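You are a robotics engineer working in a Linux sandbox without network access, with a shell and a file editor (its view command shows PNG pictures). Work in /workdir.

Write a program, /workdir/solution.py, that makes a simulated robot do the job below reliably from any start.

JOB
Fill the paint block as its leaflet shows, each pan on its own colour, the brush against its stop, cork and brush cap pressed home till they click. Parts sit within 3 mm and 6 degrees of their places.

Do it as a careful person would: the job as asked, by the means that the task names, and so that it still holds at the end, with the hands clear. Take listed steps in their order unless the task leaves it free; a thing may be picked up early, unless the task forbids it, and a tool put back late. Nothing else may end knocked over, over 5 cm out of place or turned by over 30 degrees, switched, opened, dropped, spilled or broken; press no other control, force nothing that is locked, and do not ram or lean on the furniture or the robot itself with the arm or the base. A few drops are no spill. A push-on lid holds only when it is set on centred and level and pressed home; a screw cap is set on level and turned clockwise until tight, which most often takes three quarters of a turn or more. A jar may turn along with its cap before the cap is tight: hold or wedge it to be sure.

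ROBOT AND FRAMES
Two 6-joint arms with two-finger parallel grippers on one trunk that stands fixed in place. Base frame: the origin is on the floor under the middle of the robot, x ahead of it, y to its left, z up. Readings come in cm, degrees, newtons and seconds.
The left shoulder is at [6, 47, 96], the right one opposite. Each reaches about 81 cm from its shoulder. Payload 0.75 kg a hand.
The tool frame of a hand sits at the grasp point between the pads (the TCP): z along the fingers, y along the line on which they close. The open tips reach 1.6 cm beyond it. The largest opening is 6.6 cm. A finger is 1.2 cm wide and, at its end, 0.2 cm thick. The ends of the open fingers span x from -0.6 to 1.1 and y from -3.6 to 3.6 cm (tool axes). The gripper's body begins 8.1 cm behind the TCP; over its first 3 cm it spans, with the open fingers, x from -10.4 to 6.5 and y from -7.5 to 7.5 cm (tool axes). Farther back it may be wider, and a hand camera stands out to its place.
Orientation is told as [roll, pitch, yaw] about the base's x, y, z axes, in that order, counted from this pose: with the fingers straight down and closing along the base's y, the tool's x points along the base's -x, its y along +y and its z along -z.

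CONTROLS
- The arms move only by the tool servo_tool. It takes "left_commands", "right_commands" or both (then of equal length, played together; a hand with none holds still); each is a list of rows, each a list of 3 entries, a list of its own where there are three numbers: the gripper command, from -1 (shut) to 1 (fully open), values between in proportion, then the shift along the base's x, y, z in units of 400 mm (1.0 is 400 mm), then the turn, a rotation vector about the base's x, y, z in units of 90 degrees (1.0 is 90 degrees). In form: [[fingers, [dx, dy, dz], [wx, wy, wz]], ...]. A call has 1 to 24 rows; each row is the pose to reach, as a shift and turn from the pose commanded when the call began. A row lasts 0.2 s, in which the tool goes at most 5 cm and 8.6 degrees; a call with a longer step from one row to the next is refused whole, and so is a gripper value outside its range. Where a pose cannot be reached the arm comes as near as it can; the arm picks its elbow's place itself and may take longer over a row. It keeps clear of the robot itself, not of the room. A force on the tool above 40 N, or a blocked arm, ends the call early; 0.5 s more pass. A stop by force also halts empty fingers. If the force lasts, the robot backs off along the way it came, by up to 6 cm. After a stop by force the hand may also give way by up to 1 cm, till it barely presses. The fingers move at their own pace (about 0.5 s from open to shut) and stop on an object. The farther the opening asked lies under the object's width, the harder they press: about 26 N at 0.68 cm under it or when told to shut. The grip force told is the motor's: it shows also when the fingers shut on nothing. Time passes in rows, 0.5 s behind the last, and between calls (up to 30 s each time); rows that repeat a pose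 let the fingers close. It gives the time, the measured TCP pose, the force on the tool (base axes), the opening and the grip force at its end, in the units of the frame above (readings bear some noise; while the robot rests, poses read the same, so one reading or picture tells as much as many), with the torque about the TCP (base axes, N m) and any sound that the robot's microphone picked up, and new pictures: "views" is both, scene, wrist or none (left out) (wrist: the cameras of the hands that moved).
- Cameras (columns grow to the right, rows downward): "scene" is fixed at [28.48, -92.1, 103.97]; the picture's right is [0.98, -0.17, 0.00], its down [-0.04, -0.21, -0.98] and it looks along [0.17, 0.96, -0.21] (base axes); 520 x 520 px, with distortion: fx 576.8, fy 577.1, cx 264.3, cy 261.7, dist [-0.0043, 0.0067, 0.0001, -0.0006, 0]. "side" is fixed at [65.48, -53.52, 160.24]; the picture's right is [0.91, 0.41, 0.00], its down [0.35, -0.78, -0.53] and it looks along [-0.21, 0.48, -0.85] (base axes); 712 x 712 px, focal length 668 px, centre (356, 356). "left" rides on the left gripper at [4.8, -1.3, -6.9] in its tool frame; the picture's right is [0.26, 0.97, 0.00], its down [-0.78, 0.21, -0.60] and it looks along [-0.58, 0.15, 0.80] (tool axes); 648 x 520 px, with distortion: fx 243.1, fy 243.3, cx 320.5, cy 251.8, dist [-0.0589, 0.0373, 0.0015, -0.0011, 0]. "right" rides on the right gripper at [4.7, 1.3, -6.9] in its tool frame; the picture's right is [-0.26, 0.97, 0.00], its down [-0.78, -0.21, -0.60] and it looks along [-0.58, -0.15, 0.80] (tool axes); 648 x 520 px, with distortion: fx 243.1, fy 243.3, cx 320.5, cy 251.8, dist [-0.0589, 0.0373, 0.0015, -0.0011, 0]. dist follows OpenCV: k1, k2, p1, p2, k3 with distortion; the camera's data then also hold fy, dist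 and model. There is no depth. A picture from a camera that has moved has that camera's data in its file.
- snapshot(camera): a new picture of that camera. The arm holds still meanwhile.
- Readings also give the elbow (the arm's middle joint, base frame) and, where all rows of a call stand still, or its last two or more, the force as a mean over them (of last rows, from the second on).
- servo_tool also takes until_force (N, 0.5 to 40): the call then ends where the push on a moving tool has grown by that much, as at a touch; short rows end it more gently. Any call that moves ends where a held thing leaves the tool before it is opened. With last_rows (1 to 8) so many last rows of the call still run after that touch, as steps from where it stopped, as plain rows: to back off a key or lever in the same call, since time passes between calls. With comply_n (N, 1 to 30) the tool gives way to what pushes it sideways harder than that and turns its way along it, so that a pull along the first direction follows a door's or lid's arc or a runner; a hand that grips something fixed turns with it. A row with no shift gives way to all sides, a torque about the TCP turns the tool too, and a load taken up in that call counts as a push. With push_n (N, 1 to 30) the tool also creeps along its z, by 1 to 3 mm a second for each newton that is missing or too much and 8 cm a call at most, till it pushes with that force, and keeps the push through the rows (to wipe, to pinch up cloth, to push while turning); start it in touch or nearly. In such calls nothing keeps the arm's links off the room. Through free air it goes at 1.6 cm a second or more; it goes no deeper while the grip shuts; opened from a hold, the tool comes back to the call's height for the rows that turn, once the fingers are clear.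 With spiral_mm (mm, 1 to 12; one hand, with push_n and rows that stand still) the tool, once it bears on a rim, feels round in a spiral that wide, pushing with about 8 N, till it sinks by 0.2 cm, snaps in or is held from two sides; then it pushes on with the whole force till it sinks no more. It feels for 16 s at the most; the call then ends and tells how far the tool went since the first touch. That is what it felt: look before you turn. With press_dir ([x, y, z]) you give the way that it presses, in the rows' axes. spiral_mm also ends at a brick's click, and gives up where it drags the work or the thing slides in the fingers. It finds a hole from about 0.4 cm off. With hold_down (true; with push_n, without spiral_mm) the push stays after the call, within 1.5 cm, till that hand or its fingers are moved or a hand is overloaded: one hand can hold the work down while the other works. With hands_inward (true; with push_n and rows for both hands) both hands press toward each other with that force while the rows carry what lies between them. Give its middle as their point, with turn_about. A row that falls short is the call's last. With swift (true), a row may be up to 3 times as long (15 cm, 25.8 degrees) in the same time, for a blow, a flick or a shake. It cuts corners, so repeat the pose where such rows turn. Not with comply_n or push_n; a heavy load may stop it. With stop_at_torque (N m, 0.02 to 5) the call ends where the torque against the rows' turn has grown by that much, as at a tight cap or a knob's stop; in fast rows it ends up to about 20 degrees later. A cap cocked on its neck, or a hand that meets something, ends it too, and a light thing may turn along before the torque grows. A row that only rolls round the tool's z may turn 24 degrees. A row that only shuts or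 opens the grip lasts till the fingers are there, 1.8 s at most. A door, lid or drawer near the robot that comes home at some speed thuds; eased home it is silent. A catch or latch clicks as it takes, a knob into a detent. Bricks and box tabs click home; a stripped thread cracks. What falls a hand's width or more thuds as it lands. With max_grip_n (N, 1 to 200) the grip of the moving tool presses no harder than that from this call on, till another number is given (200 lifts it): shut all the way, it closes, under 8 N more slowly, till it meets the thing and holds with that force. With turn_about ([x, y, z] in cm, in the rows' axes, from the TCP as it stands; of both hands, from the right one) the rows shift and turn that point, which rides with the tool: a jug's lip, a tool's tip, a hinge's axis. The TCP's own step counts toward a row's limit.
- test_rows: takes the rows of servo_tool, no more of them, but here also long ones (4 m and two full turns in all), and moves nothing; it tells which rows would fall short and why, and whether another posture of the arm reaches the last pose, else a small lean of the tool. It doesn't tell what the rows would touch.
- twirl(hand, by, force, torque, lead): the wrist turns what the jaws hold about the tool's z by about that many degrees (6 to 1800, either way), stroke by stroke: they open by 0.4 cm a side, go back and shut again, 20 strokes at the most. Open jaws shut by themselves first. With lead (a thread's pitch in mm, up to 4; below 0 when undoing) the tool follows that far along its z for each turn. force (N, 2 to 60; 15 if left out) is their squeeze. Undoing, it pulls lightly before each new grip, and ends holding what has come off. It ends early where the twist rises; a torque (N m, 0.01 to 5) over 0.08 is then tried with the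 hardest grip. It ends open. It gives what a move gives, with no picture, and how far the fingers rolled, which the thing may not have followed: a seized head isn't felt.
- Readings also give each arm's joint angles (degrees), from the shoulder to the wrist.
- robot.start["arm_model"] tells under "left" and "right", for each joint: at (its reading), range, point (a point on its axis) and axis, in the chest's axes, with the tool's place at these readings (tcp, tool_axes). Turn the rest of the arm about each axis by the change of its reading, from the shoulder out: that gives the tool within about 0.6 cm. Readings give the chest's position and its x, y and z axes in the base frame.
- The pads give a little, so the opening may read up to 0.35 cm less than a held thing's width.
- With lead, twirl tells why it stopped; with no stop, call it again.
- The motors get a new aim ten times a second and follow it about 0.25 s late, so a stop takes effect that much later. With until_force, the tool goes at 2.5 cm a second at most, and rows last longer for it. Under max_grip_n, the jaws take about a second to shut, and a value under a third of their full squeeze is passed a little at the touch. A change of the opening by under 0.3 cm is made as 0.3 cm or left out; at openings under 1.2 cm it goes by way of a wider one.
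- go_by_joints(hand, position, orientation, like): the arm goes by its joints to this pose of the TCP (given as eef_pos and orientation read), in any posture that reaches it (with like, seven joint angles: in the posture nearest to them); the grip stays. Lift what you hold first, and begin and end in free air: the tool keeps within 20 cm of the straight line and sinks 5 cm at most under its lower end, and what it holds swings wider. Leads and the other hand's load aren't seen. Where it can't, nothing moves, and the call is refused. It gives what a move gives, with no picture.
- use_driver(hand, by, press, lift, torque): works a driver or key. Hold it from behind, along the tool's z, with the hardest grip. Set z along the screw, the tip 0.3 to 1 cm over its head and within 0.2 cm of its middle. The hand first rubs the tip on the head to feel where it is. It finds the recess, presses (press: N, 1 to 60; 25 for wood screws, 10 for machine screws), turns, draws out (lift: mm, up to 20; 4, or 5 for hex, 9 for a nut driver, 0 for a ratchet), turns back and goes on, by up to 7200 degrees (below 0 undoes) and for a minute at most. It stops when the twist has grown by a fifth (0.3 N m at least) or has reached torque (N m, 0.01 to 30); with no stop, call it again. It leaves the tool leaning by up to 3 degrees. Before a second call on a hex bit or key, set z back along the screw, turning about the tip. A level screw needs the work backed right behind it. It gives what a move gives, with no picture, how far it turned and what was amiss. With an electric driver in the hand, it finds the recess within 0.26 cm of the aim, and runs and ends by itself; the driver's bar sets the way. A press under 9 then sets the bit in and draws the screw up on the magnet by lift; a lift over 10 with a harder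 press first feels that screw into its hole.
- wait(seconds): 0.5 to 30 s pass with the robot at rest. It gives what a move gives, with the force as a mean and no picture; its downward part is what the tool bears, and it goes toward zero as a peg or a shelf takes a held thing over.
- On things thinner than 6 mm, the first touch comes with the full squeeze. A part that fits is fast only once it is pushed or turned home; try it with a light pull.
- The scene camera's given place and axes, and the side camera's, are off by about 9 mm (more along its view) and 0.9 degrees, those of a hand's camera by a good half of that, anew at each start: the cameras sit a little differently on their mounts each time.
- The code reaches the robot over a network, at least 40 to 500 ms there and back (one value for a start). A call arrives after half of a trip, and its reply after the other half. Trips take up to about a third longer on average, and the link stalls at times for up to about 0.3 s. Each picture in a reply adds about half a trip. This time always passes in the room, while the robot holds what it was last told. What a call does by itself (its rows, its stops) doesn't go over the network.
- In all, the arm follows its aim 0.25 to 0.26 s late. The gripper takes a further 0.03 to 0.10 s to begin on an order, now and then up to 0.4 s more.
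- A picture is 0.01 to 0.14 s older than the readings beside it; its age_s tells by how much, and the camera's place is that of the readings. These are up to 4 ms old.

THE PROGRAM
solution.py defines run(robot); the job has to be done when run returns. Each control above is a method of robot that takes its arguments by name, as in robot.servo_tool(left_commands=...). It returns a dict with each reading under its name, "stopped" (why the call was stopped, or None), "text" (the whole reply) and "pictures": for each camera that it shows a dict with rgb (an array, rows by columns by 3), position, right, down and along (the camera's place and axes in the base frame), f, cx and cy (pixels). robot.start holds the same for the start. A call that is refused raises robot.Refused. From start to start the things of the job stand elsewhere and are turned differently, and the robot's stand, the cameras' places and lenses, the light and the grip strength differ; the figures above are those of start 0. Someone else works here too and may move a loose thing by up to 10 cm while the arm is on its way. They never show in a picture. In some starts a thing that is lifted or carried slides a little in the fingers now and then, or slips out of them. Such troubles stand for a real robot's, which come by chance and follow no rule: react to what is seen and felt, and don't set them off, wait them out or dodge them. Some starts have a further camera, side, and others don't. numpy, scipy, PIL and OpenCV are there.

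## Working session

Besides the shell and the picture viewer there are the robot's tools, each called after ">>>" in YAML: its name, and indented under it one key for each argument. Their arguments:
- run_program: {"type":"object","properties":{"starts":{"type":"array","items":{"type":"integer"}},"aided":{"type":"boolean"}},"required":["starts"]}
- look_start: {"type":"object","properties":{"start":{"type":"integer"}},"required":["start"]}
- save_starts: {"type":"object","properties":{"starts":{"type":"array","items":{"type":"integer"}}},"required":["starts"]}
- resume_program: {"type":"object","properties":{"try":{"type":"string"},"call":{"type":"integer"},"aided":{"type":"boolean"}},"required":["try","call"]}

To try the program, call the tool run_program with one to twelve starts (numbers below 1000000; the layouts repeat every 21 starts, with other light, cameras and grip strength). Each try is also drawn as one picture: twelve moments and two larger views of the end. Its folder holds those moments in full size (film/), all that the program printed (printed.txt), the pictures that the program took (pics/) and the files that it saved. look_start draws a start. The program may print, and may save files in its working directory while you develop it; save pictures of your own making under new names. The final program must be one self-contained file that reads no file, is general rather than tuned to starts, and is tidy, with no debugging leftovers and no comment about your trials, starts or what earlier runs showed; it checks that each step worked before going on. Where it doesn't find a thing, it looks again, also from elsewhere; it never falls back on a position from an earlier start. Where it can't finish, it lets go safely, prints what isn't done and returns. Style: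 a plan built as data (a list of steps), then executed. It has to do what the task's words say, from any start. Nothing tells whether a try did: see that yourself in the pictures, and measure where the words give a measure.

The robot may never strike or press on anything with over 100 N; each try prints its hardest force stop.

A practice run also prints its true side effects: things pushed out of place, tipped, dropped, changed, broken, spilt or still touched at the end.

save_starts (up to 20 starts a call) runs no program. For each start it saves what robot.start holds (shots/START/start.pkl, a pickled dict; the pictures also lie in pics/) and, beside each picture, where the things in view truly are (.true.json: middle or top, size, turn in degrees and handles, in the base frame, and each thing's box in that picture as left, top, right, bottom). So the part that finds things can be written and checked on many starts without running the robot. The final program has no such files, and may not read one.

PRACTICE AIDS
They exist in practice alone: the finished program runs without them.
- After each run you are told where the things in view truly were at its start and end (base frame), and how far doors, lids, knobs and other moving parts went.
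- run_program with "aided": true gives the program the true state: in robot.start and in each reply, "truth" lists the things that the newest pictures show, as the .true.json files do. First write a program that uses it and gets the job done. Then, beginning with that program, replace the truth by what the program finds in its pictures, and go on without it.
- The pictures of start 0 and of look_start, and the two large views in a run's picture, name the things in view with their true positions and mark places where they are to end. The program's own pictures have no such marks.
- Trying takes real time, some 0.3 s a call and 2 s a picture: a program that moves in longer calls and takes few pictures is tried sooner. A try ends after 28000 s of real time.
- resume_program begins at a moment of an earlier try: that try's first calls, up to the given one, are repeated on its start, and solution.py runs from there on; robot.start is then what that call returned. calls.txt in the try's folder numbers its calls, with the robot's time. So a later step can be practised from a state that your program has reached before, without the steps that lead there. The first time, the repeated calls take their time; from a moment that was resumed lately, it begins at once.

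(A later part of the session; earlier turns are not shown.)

View /workdir/my/g1.png

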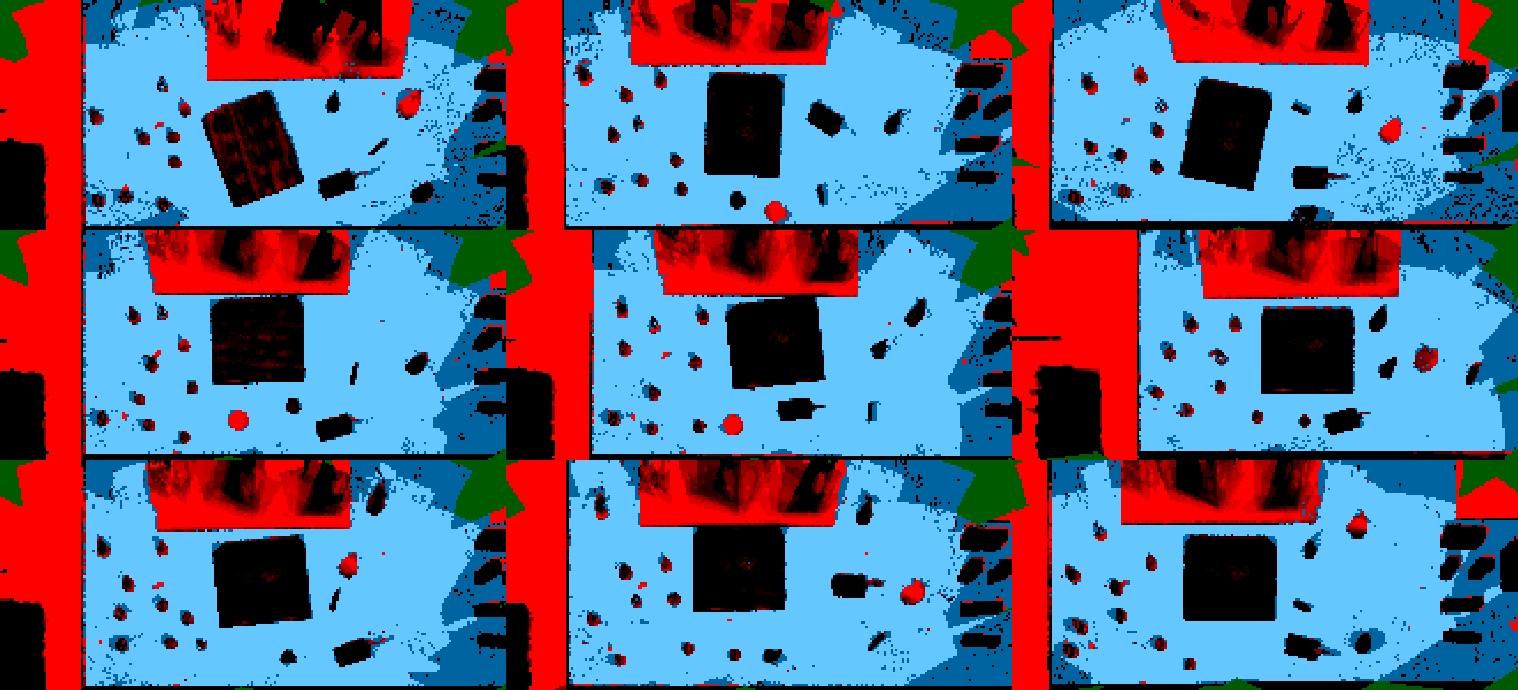

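```bash
cd /workdir && wc -l src/*.py *.py && cat src/a_geometry.py src/b_kit.py
```

```text
    95 src/a_geometry.py
    28 src/b_kit.py
   296 src/c_vision.py
   171 src/d_arm.py
    74 src/e_sight.py
   205 src/f_finding.py
    66 base.py
     5 build.py
    61 dev.py
    12 e1.py
    16 e10.py
    24 e11.py
    17 e2.py
    80 e3.py
    22 e4.py
    10 e5.py
    63 e6.py
    73 e7.py
    14 e8.py
    41 e9.py
    19 g1.py
     9 g2.py
     8 g3.py
    13 g4.py
    16 g5.py
     4 g6.py
    16 lib.py
    31 maps.py
    13 mont.py
   722 solution.py
    36 sv.py
    13 t1.py
    22 t2.py
    14 t3.py
    14 t4.py
    17 t5.py
    17 t5b.py
    17 t6.py
    11 t7.py
    11 t8.py
    12 t9.py
    11 v1.py
    26 v2.py
    13 v3.py
    11 v4.py
     6 v5.py
    26 v6.py
    17 v7.py
    36 x1.py
    19 x2.py
    44 x3.py
    65 x4.py
    94 x5.py
    62 x6.py
    13 x7.py
    68 xcommon.py
  2919 total
import copy

import cv2
import numpy as np
from scipy.linalg import block_diag
from scipy.optimize import linear_sum_assignment
from scipy.spatial.transform import Rotation

inv = np.linalg.inv
norm = np.linalg.norm
AHEAD, LEFT, UP = np.eye(3)


# ---------------------------------------------------------------- geometry (cm, radians)

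def unit(v):
    return np.asarray(v, float) / np.maximum(norm(v, axis=-1, keepdims=True), 1e-12)


def turn(vector):
    return cv2.Rodrigues(np.asarray(vector, float))[0]


def turn_vector(rotation):
    return Rotation.from_matrix(rotation[:3, :3]).as_rotvec()


def frame(rotation=np.eye(3), origin=(0, 0, 0)):
    pose = np.eye(4)
    pose[:3, :3] = rotation
    pose[:3, 3] = origin
    return pose


def flat(x, y, z, yaw=0.0):
    return frame(turn(UP * yaw), (x, y, z))


def shifted(pose, shift):
    return frame(pose[:3, :3], pose[:3, 3] + shift)


def carry(pose, points):
    return np.asarray(points, float) @ pose[:3, :3].T + pose[:3, 3]


def nudged(pose, step):
    """The pose after a shift and a turn about its origin, both in the parent's axes."""
    return frame(turn(step[3:]) @ pose[:3, :3], pose[:3, 3] + step[:3])


def gap(pose, other):
    """The step that nudges `pose` onto `other`."""
    return np.r_[other[:3, 3] - pose[:3, 3], turn_vector(other[:3, :3] @ pose[:3, :3].T)]


def heading(vector):
    return np.arctan2(vector[1], vector[0])


def along(angle):
    return np.array([np.cos(angle), np.sin(angle), 0.0])


def wrap(angle):
    return (angle + np.pi) % (2 * np.pi) - np.pi


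def angle_between(a, b):
    return np.arccos(np.clip(unit(a) @ unit(b), -1, 1))


def swing(a, b):
    """The smallest rotation that takes direction a to direction b."""
    return turn(unit(np.cross(a, b)) * angle_between(a, b))


def ring(count):
    angles = np.arange(count) * 2 * np.pi / count
    return np.c_[np.cos(angles), np.sin(angles), np.zeros(count)]


def box_corners(low, high):
    return np.array([[x, y, z] for x in (low[0], high[0]) for y in (low[1], high[1])
                     for z in (low[2], high[2])], float)


def upright(matrix):
    """The rotation nearest to a matrix."""
    u, _, v = np.linalg.svd(matrix)
    return u @ v


def tilt(pose):
    return angle_between(pose[:3, 2], UP)
# ---------------------------------------------------------------- the kit, as its leaflet shows it

TABLE = 74.0
BLOCK_HALF = np.array([10.0, 8.2])
BLOCK_HEIGHT = 1.6
WELL_DEPTH = 0.7

# Colours as they look where the table's cloth looks like CLOTH.
CLOTH = np.array([160.0, 183.0, 200.0])
WOOD = np.array([250.0, 205.0, 140.0])
WHITE = np.array([280.0, 277.0, 270.0])
PAINT = {"red": (232, 83, 77), "orange": (280, 175, 105), "yellow": (280, 250, 105),
         "blue": (103, 135, 215), "purple": (146, 98, 185), "pink": (280, 197, 216),
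         "black": (90, 87, 86), "brown": (159, 115, 88), "green": (114, 177, 103)}
COLOURS = dict(PAINT, cloth=CLOTH, dish=(240, 236, 226), pot=(65, 125, 116), cork=(238, 187, 112),
               brush=(146, 146, 90), ferrule=(225, 222, 220), bristles=(180, 110, 72), cap=(245, 210, 105))
DARKEST = {"cloth": 0.5, "dish": 0.6, "pot": 0.25, "brush": 0.6, "ferrule": 0.55, "bristles": 0.55, "cap": 0.4}
LENIENCE = {"ferrule": 0.5, "bristles": 0.7, "cap": 0.6}

# Round parts stand on a foot (radius, height); rods lie on their side (radius, length).
SIZES = dict({name: (1.4, 1.6) for name in PAINT}, dish=(2.4, 1.8), pot=(2.0, 4.2), cork=(2.0, 2.2),
             brush=(0.65, 12.6), cap=(0.65, 4.2))
RODS = ("brush", "cap")
LYING = {"brush": 1.3, "cap": 0.65}                     # their axes' heights: on the rest, on the table

# Wells in the block's frame, whose origin is the middle of its top: x, y, radius.
WELLS = {name: (1.6 - 4.4 * (i % 3), 5.6 - 4.4 * (i // 3), 1.45) for i, name in enumerate(PAINT)}
WELLS.update(dish=(6.6, -1.6, 2.45), pot=(6.6, 5.0, 2.05))
```

```bash
cd /workdir && cat src/c_vision.py src/d_arm.py
```

```text
# ---------------------------------------------------------------- pictures and edge fitting

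class View:
    """A picture with its lens, its camera's pose and a mask of what is hidden in it."""

    def __init__(self, data):
        self.rgb = np.asarray(data["rgb"], np.float32)
        self.smooth = cv2.GaussianBlur(self.rgb, (0, 0), 0.7)
        self.focal = np.array([data["f"], data.get("fy", data["f"])])
        self.centre = np.array([data["cx"], data["cy"]])
        self.dist = np.array(data.get("dist", np.zeros(5)), float)
        self.pose = frame(upright(np.array([data["right"], data["down"], data["along"]]).T), data["position"])
        self.hidden = np.zeros(self.rgb.shape[:2], np.uint8)

    def tints(self):
        """The same view with light and shade taken out."""
        view = copy.copy(self)
        view.rgb, view.smooth = [600 * (image + 5) / (image + 5).sum(-1, keepdims=True)
                                 for image in (self.rgb, self.smooth)]
        return view

    def project(self, points):
        """Pixels of points given in the camera's frame."""
        xy = np.clip(points[..., :2] / np.maximum(points[..., 2:], 0.3), -2.5, 2.5)
        x, y = xy[..., 0], xy[..., 1]
        k1, k2, p1, p2, k3 = self.dist
        r2 = x * x + y * y
        radial = 1 + r2 * (k1 + r2 * (k2 + r2 * k3))
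        bent = np.stack([x * radial + 2 * p1 * x * y + p2 * (r2 + 2 * x * x),
                         y * radial + 2 * p2 * x * y + p1 * (r2 + 2 * y * y)], -1)
        return bent * self.focal + self.centre

    def pixels(self, world_points):
        return self.project(carry(inv(self.pose), world_points))

    def clear(self, pixels, mask=None):
        """Which pixels lie inside the picture and are not hidden."""
        height, width = self.hidden.shape
        u, v = np.rint(pixels[..., 0]).astype(int), np.rint(pixels[..., 1]).astype(int)
        inside = (u > 2) & (u < width - 3) & (v > 2) & (v < height - 3)
        hidden = self.hidden if mask is None else self.hidden | mask
        return inside & (hidden[np.clip(v, 0, height - 1), np.clip(u, 0, width - 1)] == 0)

    def cover(self, hulls, margin=3):
        """A mask of the convex bodies whose corners are given in the camera's frame."""
        mask = np.zeros_like(self.hidden)
        for points in hulls:
            if (points[:, 2] > 0.5).any():
                outline = cv2.convexHull(np.rint(self.project(points)).astype(np.int32))
                cv2.fillConvexPoly(mask, outline, 1)
        return cv2.dilate(mask, np.ones((2 * margin + 1,) * 2, np.uint8))

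    def from_above(self, low, high, height, step):
        """The plane at `height` as a map (rows along x, columns along y), and where it was seen."""
        x, y = np.meshgrid(np.arange(low[0], high[0], step), np.arange(low[1], high[1], step), indexing="ij")
        pixels = self.pixels(np.stack([x, y, np.full(x.shape, height)], -1))
        return sample(self.smooth, pixels), self.clear(pixels)


def sample(image, pixels):
    grid = pixels.astype(np.float32).reshape(len(pixels), -1, 2)
    values = cv2.remap(image, grid, None, cv2.INTER_LINEAR, borderMode=cv2.BORDER_REPLICATE)
    return values.reshape(pixels.shape[:-1] + image.shape[2:])


# An edge table has one row for each point on a body's outline: the point, the outline's direction,
# a direction across it, and the way the colour changes going across (zeros where any change will do).

def edges(points, tangents, across, change):
    return np.hstack([np.broadcast_to(part, np.shape(points))
                      for part in (points, tangents, across, unit(change))])


def circle_edges(centre, radius, change, count=32, across=None):
    out = ring(count)
    return edges(centre + radius * out, np.cross(UP, out), out if across is None else across, change)


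def line_edges(start, end, across, change, count):
    share = (np.arange(count)[:, None] + 0.5) / count
    start, end = np.asarray(start, float), np.asarray(end, float)
    return edges(start + (end - start) * share, unit(end - start), across, change)


def drawn(view, pose, table):
    """Where an edge table falls in the picture: pixels and normals."""
    points = carry(pose, table[:, :3])
    pixels = view.project(points)
    tangents = unit(view.project(points + 0.01 * table[:, 3:6] @ pose[:3, :3].T) - pixels)
    across = view.project(points + 0.01 * table[:, 6:9] @ pose[:3, :3].T) - pixels
    normals = np.c_[-tangents[:, 1], tangents[:, 0]]
    return pixels, normals * np.where((normals * across).sum(1) < 0, -1, 1)[:, None]


def strength(slopes, change):
    """How well colour slopes (..., point, rgb) agree with the expected changes."""
    return np.where(change.any(1), (slopes * change).sum(-1), norm(slopes, axis=-1))


def find_edges(view, pixels, normals, change, reach):
    """The offset along each normal of the best edge within reach, and whether there is one."""
    offsets = np.arange(-reach - 1, reach + 1.01, 0.5)
    profile = sample(view.smooth, pixels + normals * offsets[:, None, None])
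    slope = strength(profile[2:] - profile[:-2], change)
    middle = offsets[2:-2, None]
    peaks = (slope[1:-1] >= slope[:-2]) & (slope[1:-1] > slope[2:]) & (slope[1:-1] > 6)
    merit = peaks * np.minimum(slope[1:-1], 40) * np.exp(-(middle / reach) ** 2)
    best, each = merit.argmax(0), np.arange(len(pixels))
    before, peak, after = slope[best, each], slope[best + 1, each], slope[best + 2, each]
    between = 0.25 * (before - after) / np.minimum(before - 2 * peak + after, -1e-6)
    return middle[best, 0] + np.clip(between, -0.5, 0.5), peaks[best, each]


def best_of(view, poses, table, mask=None, blur=1.5):
    """The pose (camera's frame) among `poses` at which the picture shows the edges best."""
    image = cv2.GaussianBlur(view.rgb, (0, 0), blur)
    normals = drawn(view, poses[len(poses) // 2], table)[1]
    pixels = view.project(table[:, :3] @ poses[:, :3, :3].transpose(0, 2, 1) + poses[:, None, :3, 3])
    slopes = sample(image, pixels + blur * normals) - sample(image, pixels - blur * normals)
    merit = np.clip(strength(slopes, table[:, 9:]), -15, 45) - 5
    return poses[(merit * view.clear(pixels, mask)).sum(1).argmax()]


class Fit:
    """A body's pose in a camera's frame, fitted to the edges of a picture.

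    `outline` gives the edge table for an eye at a point of the body's frame. `spread` has a column
    for each way in which the body may lie off `expected`, as long as its usual amount.
    """

    def __init__(self, view, outline, expected, spread, reaches, start=None, mask=None):
        self.pose = expected if start is None else start
        self.share, self.count, self.shown, self.covariance = 0.0, 0, 0.0, spread @ spread.T
        amounts = np.linalg.lstsq(spread, gap(expected, self.pose), rcond=None)[0]
        for reach in reaches:
            table = outline(inv(self.pose)[:3, 3])
            pixels, normals = drawn(view, self.pose, table)
            shown = view.clear(pixels, mask)
            if shown.sum() < 10:
                self.share, self.count = 0.0, 0
                return
            self.shown = shown.mean()
            table, pixels, normals = table[shown], pixels[shown], normals[shown]
            offsets, found = find_edges(view, pixels, normals, table[:, 9:], reach)
            marks = pixels + normals * offsets[:, None]

            def misses(a):
                pose = nudged(expected, spread @ a)
                return ((view.project(carry(pose, table[:, :3])) - marks) * normals).sum(1)

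            for _ in range(3):
                miss = misses(amounts)
                slopes = np.array([(misses(amounts + 0.01 * e) - miss) / 0.01 for e in np.eye(len(amounts))])
                noise = 0.2 * reach
                weights = found / (noise ** 2 + miss ** 2) / 2
                normal = (slopes * weights) @ slopes.T + np.eye(len(amounts))
                amounts = amounts - np.linalg.solve(normal, (slopes * weights) @ miss + amounts)
            self.pose = nudged(expected, spread @ amounts)
            self.count = int((found & (abs(misses(amounts)) < 0.8)).sum())
            self.share = self.count / len(table)
            self.covariance = spread @ inv(normal) @ spread.T


def spread_of(axes, shifts, turns):
    """Freedom to shift along and turn about the columns of `axes` (cm and degrees)."""
    spread = np.zeros((6, 6))
    spread[:3, :3] = axes * shifts
    spread[3:, 3:] = axes * np.radians(turns)
    return spread


def swept(pose, axes, reaches, steps):
    """The pose shifted over a grid along the columns of `axes`."""
    lines = [np.arange(-np.ceil(r / s), np.ceil(r / s) + 1) * s for r, s in zip(reaches, steps)]
    shifts = np.stack(np.meshgrid(*lines), -1).reshape(-1, len(lines)) @ axes.T
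    poses = np.tile(pose, (len(shifts), 1, 1))
    poses[:, :3, 3] += shifts
    return poses


# ---------------------------------------------------------------- outlines

BRIGHTER = np.ones(3)
ANY = np.zeros(3)


def finger_corners(opening):
    """For each finger: a point up its back, the two corners of its tip, a point up its far edge."""
    corners = np.array([[1.26, 1.12, -0.84], [0.76, 0.06, 1.66], [-0.24, 0.01, 1.56], [-1.62, 0.38, -2.44]])
    return [(corners + (0, opening / 2, 0)) * (1, side, 1) for side in (-1, 1)]


def finger_outline(opening):
    table = []
    for side, (back, near, far, edge) in zip((-1, 1), finger_corners(opening)):
        table += [line_edges(back, near + 0.08 * (back - near), (1, 0, 1), BRIGHTER, 20),
                  line_edges(near + 0.15 * (far - near), far + 0.15 * (near - far), (0, -side, 1), BRIGHTER, 10),
                  line_edges(far + 0.05 * (edge - far), edge, (-1, -side, 0), BRIGHTER, 20)]
    return np.vstack(table)


def block_outline(eye, filled=()):
    corners = np.array([[-1, -1, 0], [1, -1, 0], [1, 1, 0], [-1, 1, 0]]) * np.r_[BLOCK_HALF, 0]
    table = [line_edges(a, b, np.cross(b - a, UP), (-1, -0.3, 0.2), 40)
             for a, b in zip(corners, np.roll(corners, -1, 0))]
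    for name, (x, y, radius) in WELLS.items():
        if name in filled:
            continue
        centre = np.array([x, y, 0])
        rim = circle_edges(centre, radius - 0.015, BRIGHTER, int(20 * radius))
        table.append(rim[((eye - rim[:, :3]) * rim[:, 6:9]).sum(1) < 0])
        if name in PAINT:
            disc = circle_edges(centre - 0.68 * UP, 0.97, 0.9 * WOOD - PAINT[name], 16)
            exits = disc[:, :3] + (eye - disc[:, :3]) * 0.68 / (eye[2] + 0.68)
            table.append(disc[norm(exits - centre, axis=1) < radius - 0.2])
    return np.vstack(table)


def facing(table, eye, least):
    """The rows of a ring of edges where the wall faces the eye (or, for `least` below 0, away from it)."""
    lean = (unit(table[:, :3] * (1, 1, 0)) * unit(eye - table[:, :3])).sum(1)
    return table[lean > least] if least > 0 else table[lean < -least]


def round_outline(name, eye, sunk=0.0):
    """The edges of a round part, in a frame at the middle of its foot."""
    if name in PAINT:
        paint = WHITE - PAINT[name]
        table = [circle_edges(1.6 * UP, 1.265, paint, 40),
                 facing(circle_edges(1.6 * UP, 1.405, (-0.5, -0.5, -0.6), 32), eye, -0.05),
                 facing(circle_edges(1.42 * UP, 1.4, paint, 32, UP), eye, 0.25)]
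        if not sunk:
            table.append(facing(circle_edges(0.75 * UP, 1.4, -paint, 48, UP), eye, 0.25))
    elif name == "dish":
        table = [circle_edges(1.8 * UP, 2.09, BRIGHTER, 48), circle_edges(1.8 * UP, 2.4, -BRIGHTER, 48)]
    elif name == "pot":
        table = [circle_edges(4.2 * UP, 1.7, BRIGHTER, 64),
                 facing(circle_edges(4.2 * UP, 2.0, ANY, 24), eye, -0.05)]
    else:
        table = [facing(circle_edges(2.2 * UP, 1.99, ANY, 64), eye, -0.02),
                 facing(circle_edges(2.2 * UP, 1.99, -BRIGHTER, 32), eye, 0.2),
                 facing(circle_edges(1.1 * UP, 1.99, ANY, 48, UP), eye, 0.2)]
    return np.vstack(table)


def flank_edges(profile, eye, change):
    """The two sides of a body turned about x from a profile of (x, radius) points."""
    towards, table = unit(eye * (0, 1, 1)), []
    for (x0, r0), (x1, r1) in zip(profile[:-1], profile[1:]):
        slope = (r1 - r0) / (x1 - x0)
        cosine = (r0 + slope * (eye[0] - x0)) / norm(eye[1:])
        for side in (-1, 1) if abs(cosine) < 1 else ():
            out = cosine * towards + side * np.sqrt(1 - cosine ** 2) * np.cross(AHEAD, towards)
            table.append(line_edges(x0 * AHEAD + r0 * out, x1 * AHEAD + r1 * out, out - slope * AHEAD,
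                                    change, int(np.ceil(3 * np.hypot(x1 - x0, r1 - r0)))))
    return np.vstack(table + [np.zeros((0, 12))])


def hoop_edges(x, radius, eye, change, count, side=1):
    """The half of a hoop about x that is turned to the eye (side 1) or away from it (side -1)."""
    towards, angles = side * unit(eye * (0, 1, 1)), np.linspace(-1, 1, count)[:, None]
    out = np.cos(angles) * towards + np.sin(angles) * np.cross(AHEAD, towards)
    return edges(x * AHEAD + radius * out, np.cross(AHEAD, out), AHEAD, change)


def dome_edges(x, radius, eye, change, end):
    """The outline of a half ball at x that closes the end (1 or -1) of a rod."""
    sight = unit(eye - x * AHEAD)
    side, angles = unit(np.cross(AHEAD, sight)), np.linspace(-1.2, 1.2, 10)[:, None]
    out = np.cos(angles) * end * np.cross(sight, side) + np.sin(angles) * side
    return edges(x * AHEAD + radius * out, np.cross(sight, out), out, change)


def brush_outline(eye, capped=False):
    """The brush, in a frame at its middle with x toward its tip."""
    table = [flank_edges([(-5.65, 0.64), (2.8, 0.64)], eye, ANY), dome_edges(-5.65, 0.64, eye, ANY, -1)]
    if not capped:
        table += [flank_edges([(4.25, 0.37), (4.9, 0.38), (5.5, 0.29), (6.15, 0.1)], eye, (0, 0.7, 1)),
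                  hoop_edges(2.8, 0.5 if eye[0] > 2.8 else 0.65, eye, (0.5, 0.5, 1), 8),
                  hoop_edges(4.2, 0.39 if eye[0] > 4.2 else 0.48, eye, (-0.3, -1, -1), 8)]
    return np.vstack(table)


def cap_outline(eye):
    """The cap, in a frame at its middle with x toward its closed end."""
    table = [flank_edges([(-2.05, 0.65), (1.9, 0.65)], eye, (-0.5, -0.3, 1))] * 2
    for end, radius in ((-1, 0.65), (1, 0.55)):
        table.append(hoop_edges(2.1 * end, radius, eye, end * np.array([-0.5, -0.3, 1]), 10,
                                -1 if end * eye[0] > 2.1 else 1))
    return np.vstack(table)


def part_outline(name, eye):
    if name in RODS:
        return brush_outline(eye) if name == "brush" else cap_outline(eye)
    return round_outline(name, eye)
# ---------------------------------------------------------------- the arms

JOINTS = [0, 1, 3, 4, 5, 6]
FINGERS_DOWN = np.diag([-1.0, 1.0, -1.0])
PLAY = np.radians([0.15, 0.85, 0.5, 0.3, 0.4, 0.3])     # half of each joint's friction band
SAG = np.radians([0.0, -0.15, -1.2, 0.0, 0.0, 0.0])     # where the middle of that band usually lies
REACH = 59.6                                            # from the shoulder to the wrist
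WRIST = np.array([0.0, 0.0, -20.0])                     # in the tool's frame
OPEN = 6.6


class Trouble(Exception):
    """A step did not come out as meant."""


class Chain:
    """An arm's kinematics as its motors read them."""

    def __init__(self, start, side):
        model = start["arm_model"][side]
        chest = frame(np.array(start["chest axes"]).T, start["chest position"])
        self.home = np.radians(model["at"])[JOINTS]
        self.range = np.radians(model["range"])[JOINTS]
        self.points = carry(chest, model["point"])[JOINTS]
        self.axes = unit(np.array(model["axis"])[JOINTS] @ chest[:3, :3].T)
        self.tool = chest @ frame(upright(np.array(model["tool_axes"]).T), model["tcp"])
        self.shoulder = self.points[1]

    def links(self, joints):
        links = [np.eye(4)]
        for axis, point, angle in zip(self.axes, self.points, joints - self.home):
            rotation = turn(axis * angle)
            links.append(links[-1] @ frame(rotation, point - rotation @ point))
        return np.array(links)

    def pose(self, joints):
        return self.links(joints)[-1] @ self.tool

    def solve(self, pose, joints):
        """The joint angles near `joints` that give this pose, or None."""
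        for _ in range(40):
            links = self.links(joints)
            tool = links[-1] @ self.tool
            axes = np.einsum("nij,nj->ni", links[:-1, :3, :3], self.axes)
            points = np.einsum("nij,nj->ni", links[:-1, :3, :3], self.points) + links[:-1, :3, 3]
            jacobian = np.hstack([np.cross(axes, tool[:3, 3] - points), axes]).T
            step = np.linalg.lstsq(jacobian, gap(tool, pose), rcond=None)[0]
            joints = joints + step * min(1.0, 0.3 / max(abs(step).max(), 1e-9))
            if abs(step).max() < 1e-4:
                return joints
        return None

    def posture(self, pose):
        """The elbow-up joint angles for a pose, or None."""
        bearing = heading(carry(pose, WRIST) - self.shoulder)
        roll = wrap(bearing + np.pi / 2 - heading(pose[:3, 1]))
        joints = self.solve(pose, np.array([bearing, 0.8, 1.0, 0.0, 1.1, roll]))
        return None if joints is None else wrap(joints)

    def allows(self, joints):
        margin = np.radians([5, 0.5, 5, 5, 5, 5])
        return (joints is not None and joints[4] > 0.2
                and ((self.range[:, 0] + margin < joints) & (joints < self.range[:, 1] - margin)).all())


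class Arm:
    """One arm. Its poses are true ones: readings corrected by what its camera has shown."""

    def __init__(self, robot, side):
        self.robot, self.side = robot, side
        self.chain = Chain(robot.start, side)
        self.errors = np.zeros(18)                      # of the joints, at the tool, at the shoulder
        self.joints = self.chain.home
        self.aim = self.chain.home
        self.sag = SAG.copy()
        self.width = OPEN
        self.reply = robot.start
        self.drawn_mount = inv(self.chain.tool) @ View(robot.start["pictures"][side]).pose
        self.mount = self.drawn_mount

    def reading(self, name):
        return self.reply[f"{self.side}_{name}"]

    def footing(self, errors):
        shoulder = frame(origin=self.chain.shoulder)
        return nudged(shoulder, errors[12:]) @ inv(shoulder)

    def pose_at(self, joints, errors=None):
        errors = self.errors if errors is None else errors
        return self.footing(errors) @ self.chain.pose(joints + errors[:6]) @ nudged(np.eye(4), errors[6:12])

    @property
    def pose(self):
        return self.pose_at(self.joints)

    def joints_for(self, pose, near=None):
        """Readings at which the tool truly has this pose, or None."""
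        bare = inv(self.footing(self.errors)) @ pose @ inv(nudged(np.eye(4), self.errors[6:12]))
        if norm(carry(bare, WRIST) - self.chain.shoulder) > REACH + 0.7:
            return None
        joints = self.chain.posture(bare) if near is None else self.chain.solve(bare, near + self.errors[:6])
        return joints - self.errors[:6] if self.chain.allows(joints) else None

    def stretch(self, poses):
        """How far the wrist is from the shoulder at these poses."""
        wrist = inv(nudged(np.eye(4), self.errors[6:12])) @ np.r_[WRIST, 1]
        return norm((poses @ wrist)[..., :3] - self.chain.shoulder - self.errors[12:15], axis=-1)

    def line(self, goal, step=2.5):
        """Joint angles along a straight line to the goal."""
        start, path = self.pose, [self.joints]
        whole = gap(start, goal)
        count = int(np.ceil(max(norm(whole[:3]) / step, norm(whole[3:]) / (0.04 * step), 1)))
        for k in range(1, count + 1):
            path.append(self.joints_for(nudged(start, whole * k / count), path[-1]))
            if path[-1] is None:
                raise Trouble(f"the {self.side} arm can't reach there")
        return path[1:]

    def rows(self, path):
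        """Aims that lead each joint by its friction, so that the arm itself keeps to the path."""
        aims, joints, lead = [self.aim], self.joints, self.aim - self.joints
        for goal in path:
            moves = abs(goal - joints) > np.radians(0.05)
            lead = np.where(moves, self.sag + PLAY * np.sign(goal - joints), lead)
            joints = np.where(moves, goal, joints)
            last, step = aims[-1], joints + lead - aims[-1]
            way = gap(self.chain.pose(last), self.chain.pose(last + step))
            count = int(np.ceil(max(norm(way[:3]) / 4.6, norm(way[3:]) / 0.135, 1e-3)))
            aims += [last + step * k / count for k in range(1, count + 1)]
        return aims[1:]

    def follow(self, path, rest=1, **options):
        """Runs along joint angles; tells whether the whole way was gone."""
        start, aims = self.joints, self.rows(path)
        aims += aims[-1:] * rest
        views = options.pop("views", "none")
        for first in range(0, len(aims), 24):
            batch, origin = aims[first:first + 24], self.chain.pose(self.aim)
            steps = [gap(origin, self.chain.pose(aim)) for aim in batch]
            commands = [[self.width / OPEN * 2 - 1, list(s[:3] / 40), list(s[3:] / (np.pi / 2))] for s in steps]
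            self.note(self.robot.servo_tool(**{f"{self.side}_commands": commands}, **options,
                                            views=views if first + 24 >= len(aims) else "none"))
            if self.reply["stopped"]:
                self.aim = self.joints + self.sag
                return False
            self.aim = batch[-1]
        self.learn(path[-1] - ([start] + list(path))[max(len(path) - 3, 0)])
        return True

    def note(self, reply):
        self.reply = reply
        rotation = Rotation.from_euler("xyz", self.reading("orientation"), degrees=True).as_matrix()
        rough = np.radians(self.reading("joint angles"))[JOINTS]
        fine = self.chain.solve(frame(rotation @ FINGERS_DOWN, self.reading("eef_pos")), rough)
        self.joints = rough if fine is None else fine

    def learn(self, meant):
        """Follows the middle of each joint's friction band, which shifts with posture and load."""
        lead = self.aim - self.joints
        trust = np.clip(abs(meant) / np.radians(1.5), 0.0, 0.5)
        self.sag = self.sag + trust * (lead - PLAY * np.sign(meant) - self.sag)
        self.sag += 0.7 * (np.clip(self.sag, lead - PLAY, lead + PLAY) - self.sag)

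    def move(self, goal, step=2.5, **options):
        return self.follow(self.line(goal, step), **options)

    def grip(self, width, **options):
        self.width = width
        self.follow([self.joints], rest=3, **options)
        return self.reading("grip_width")
```

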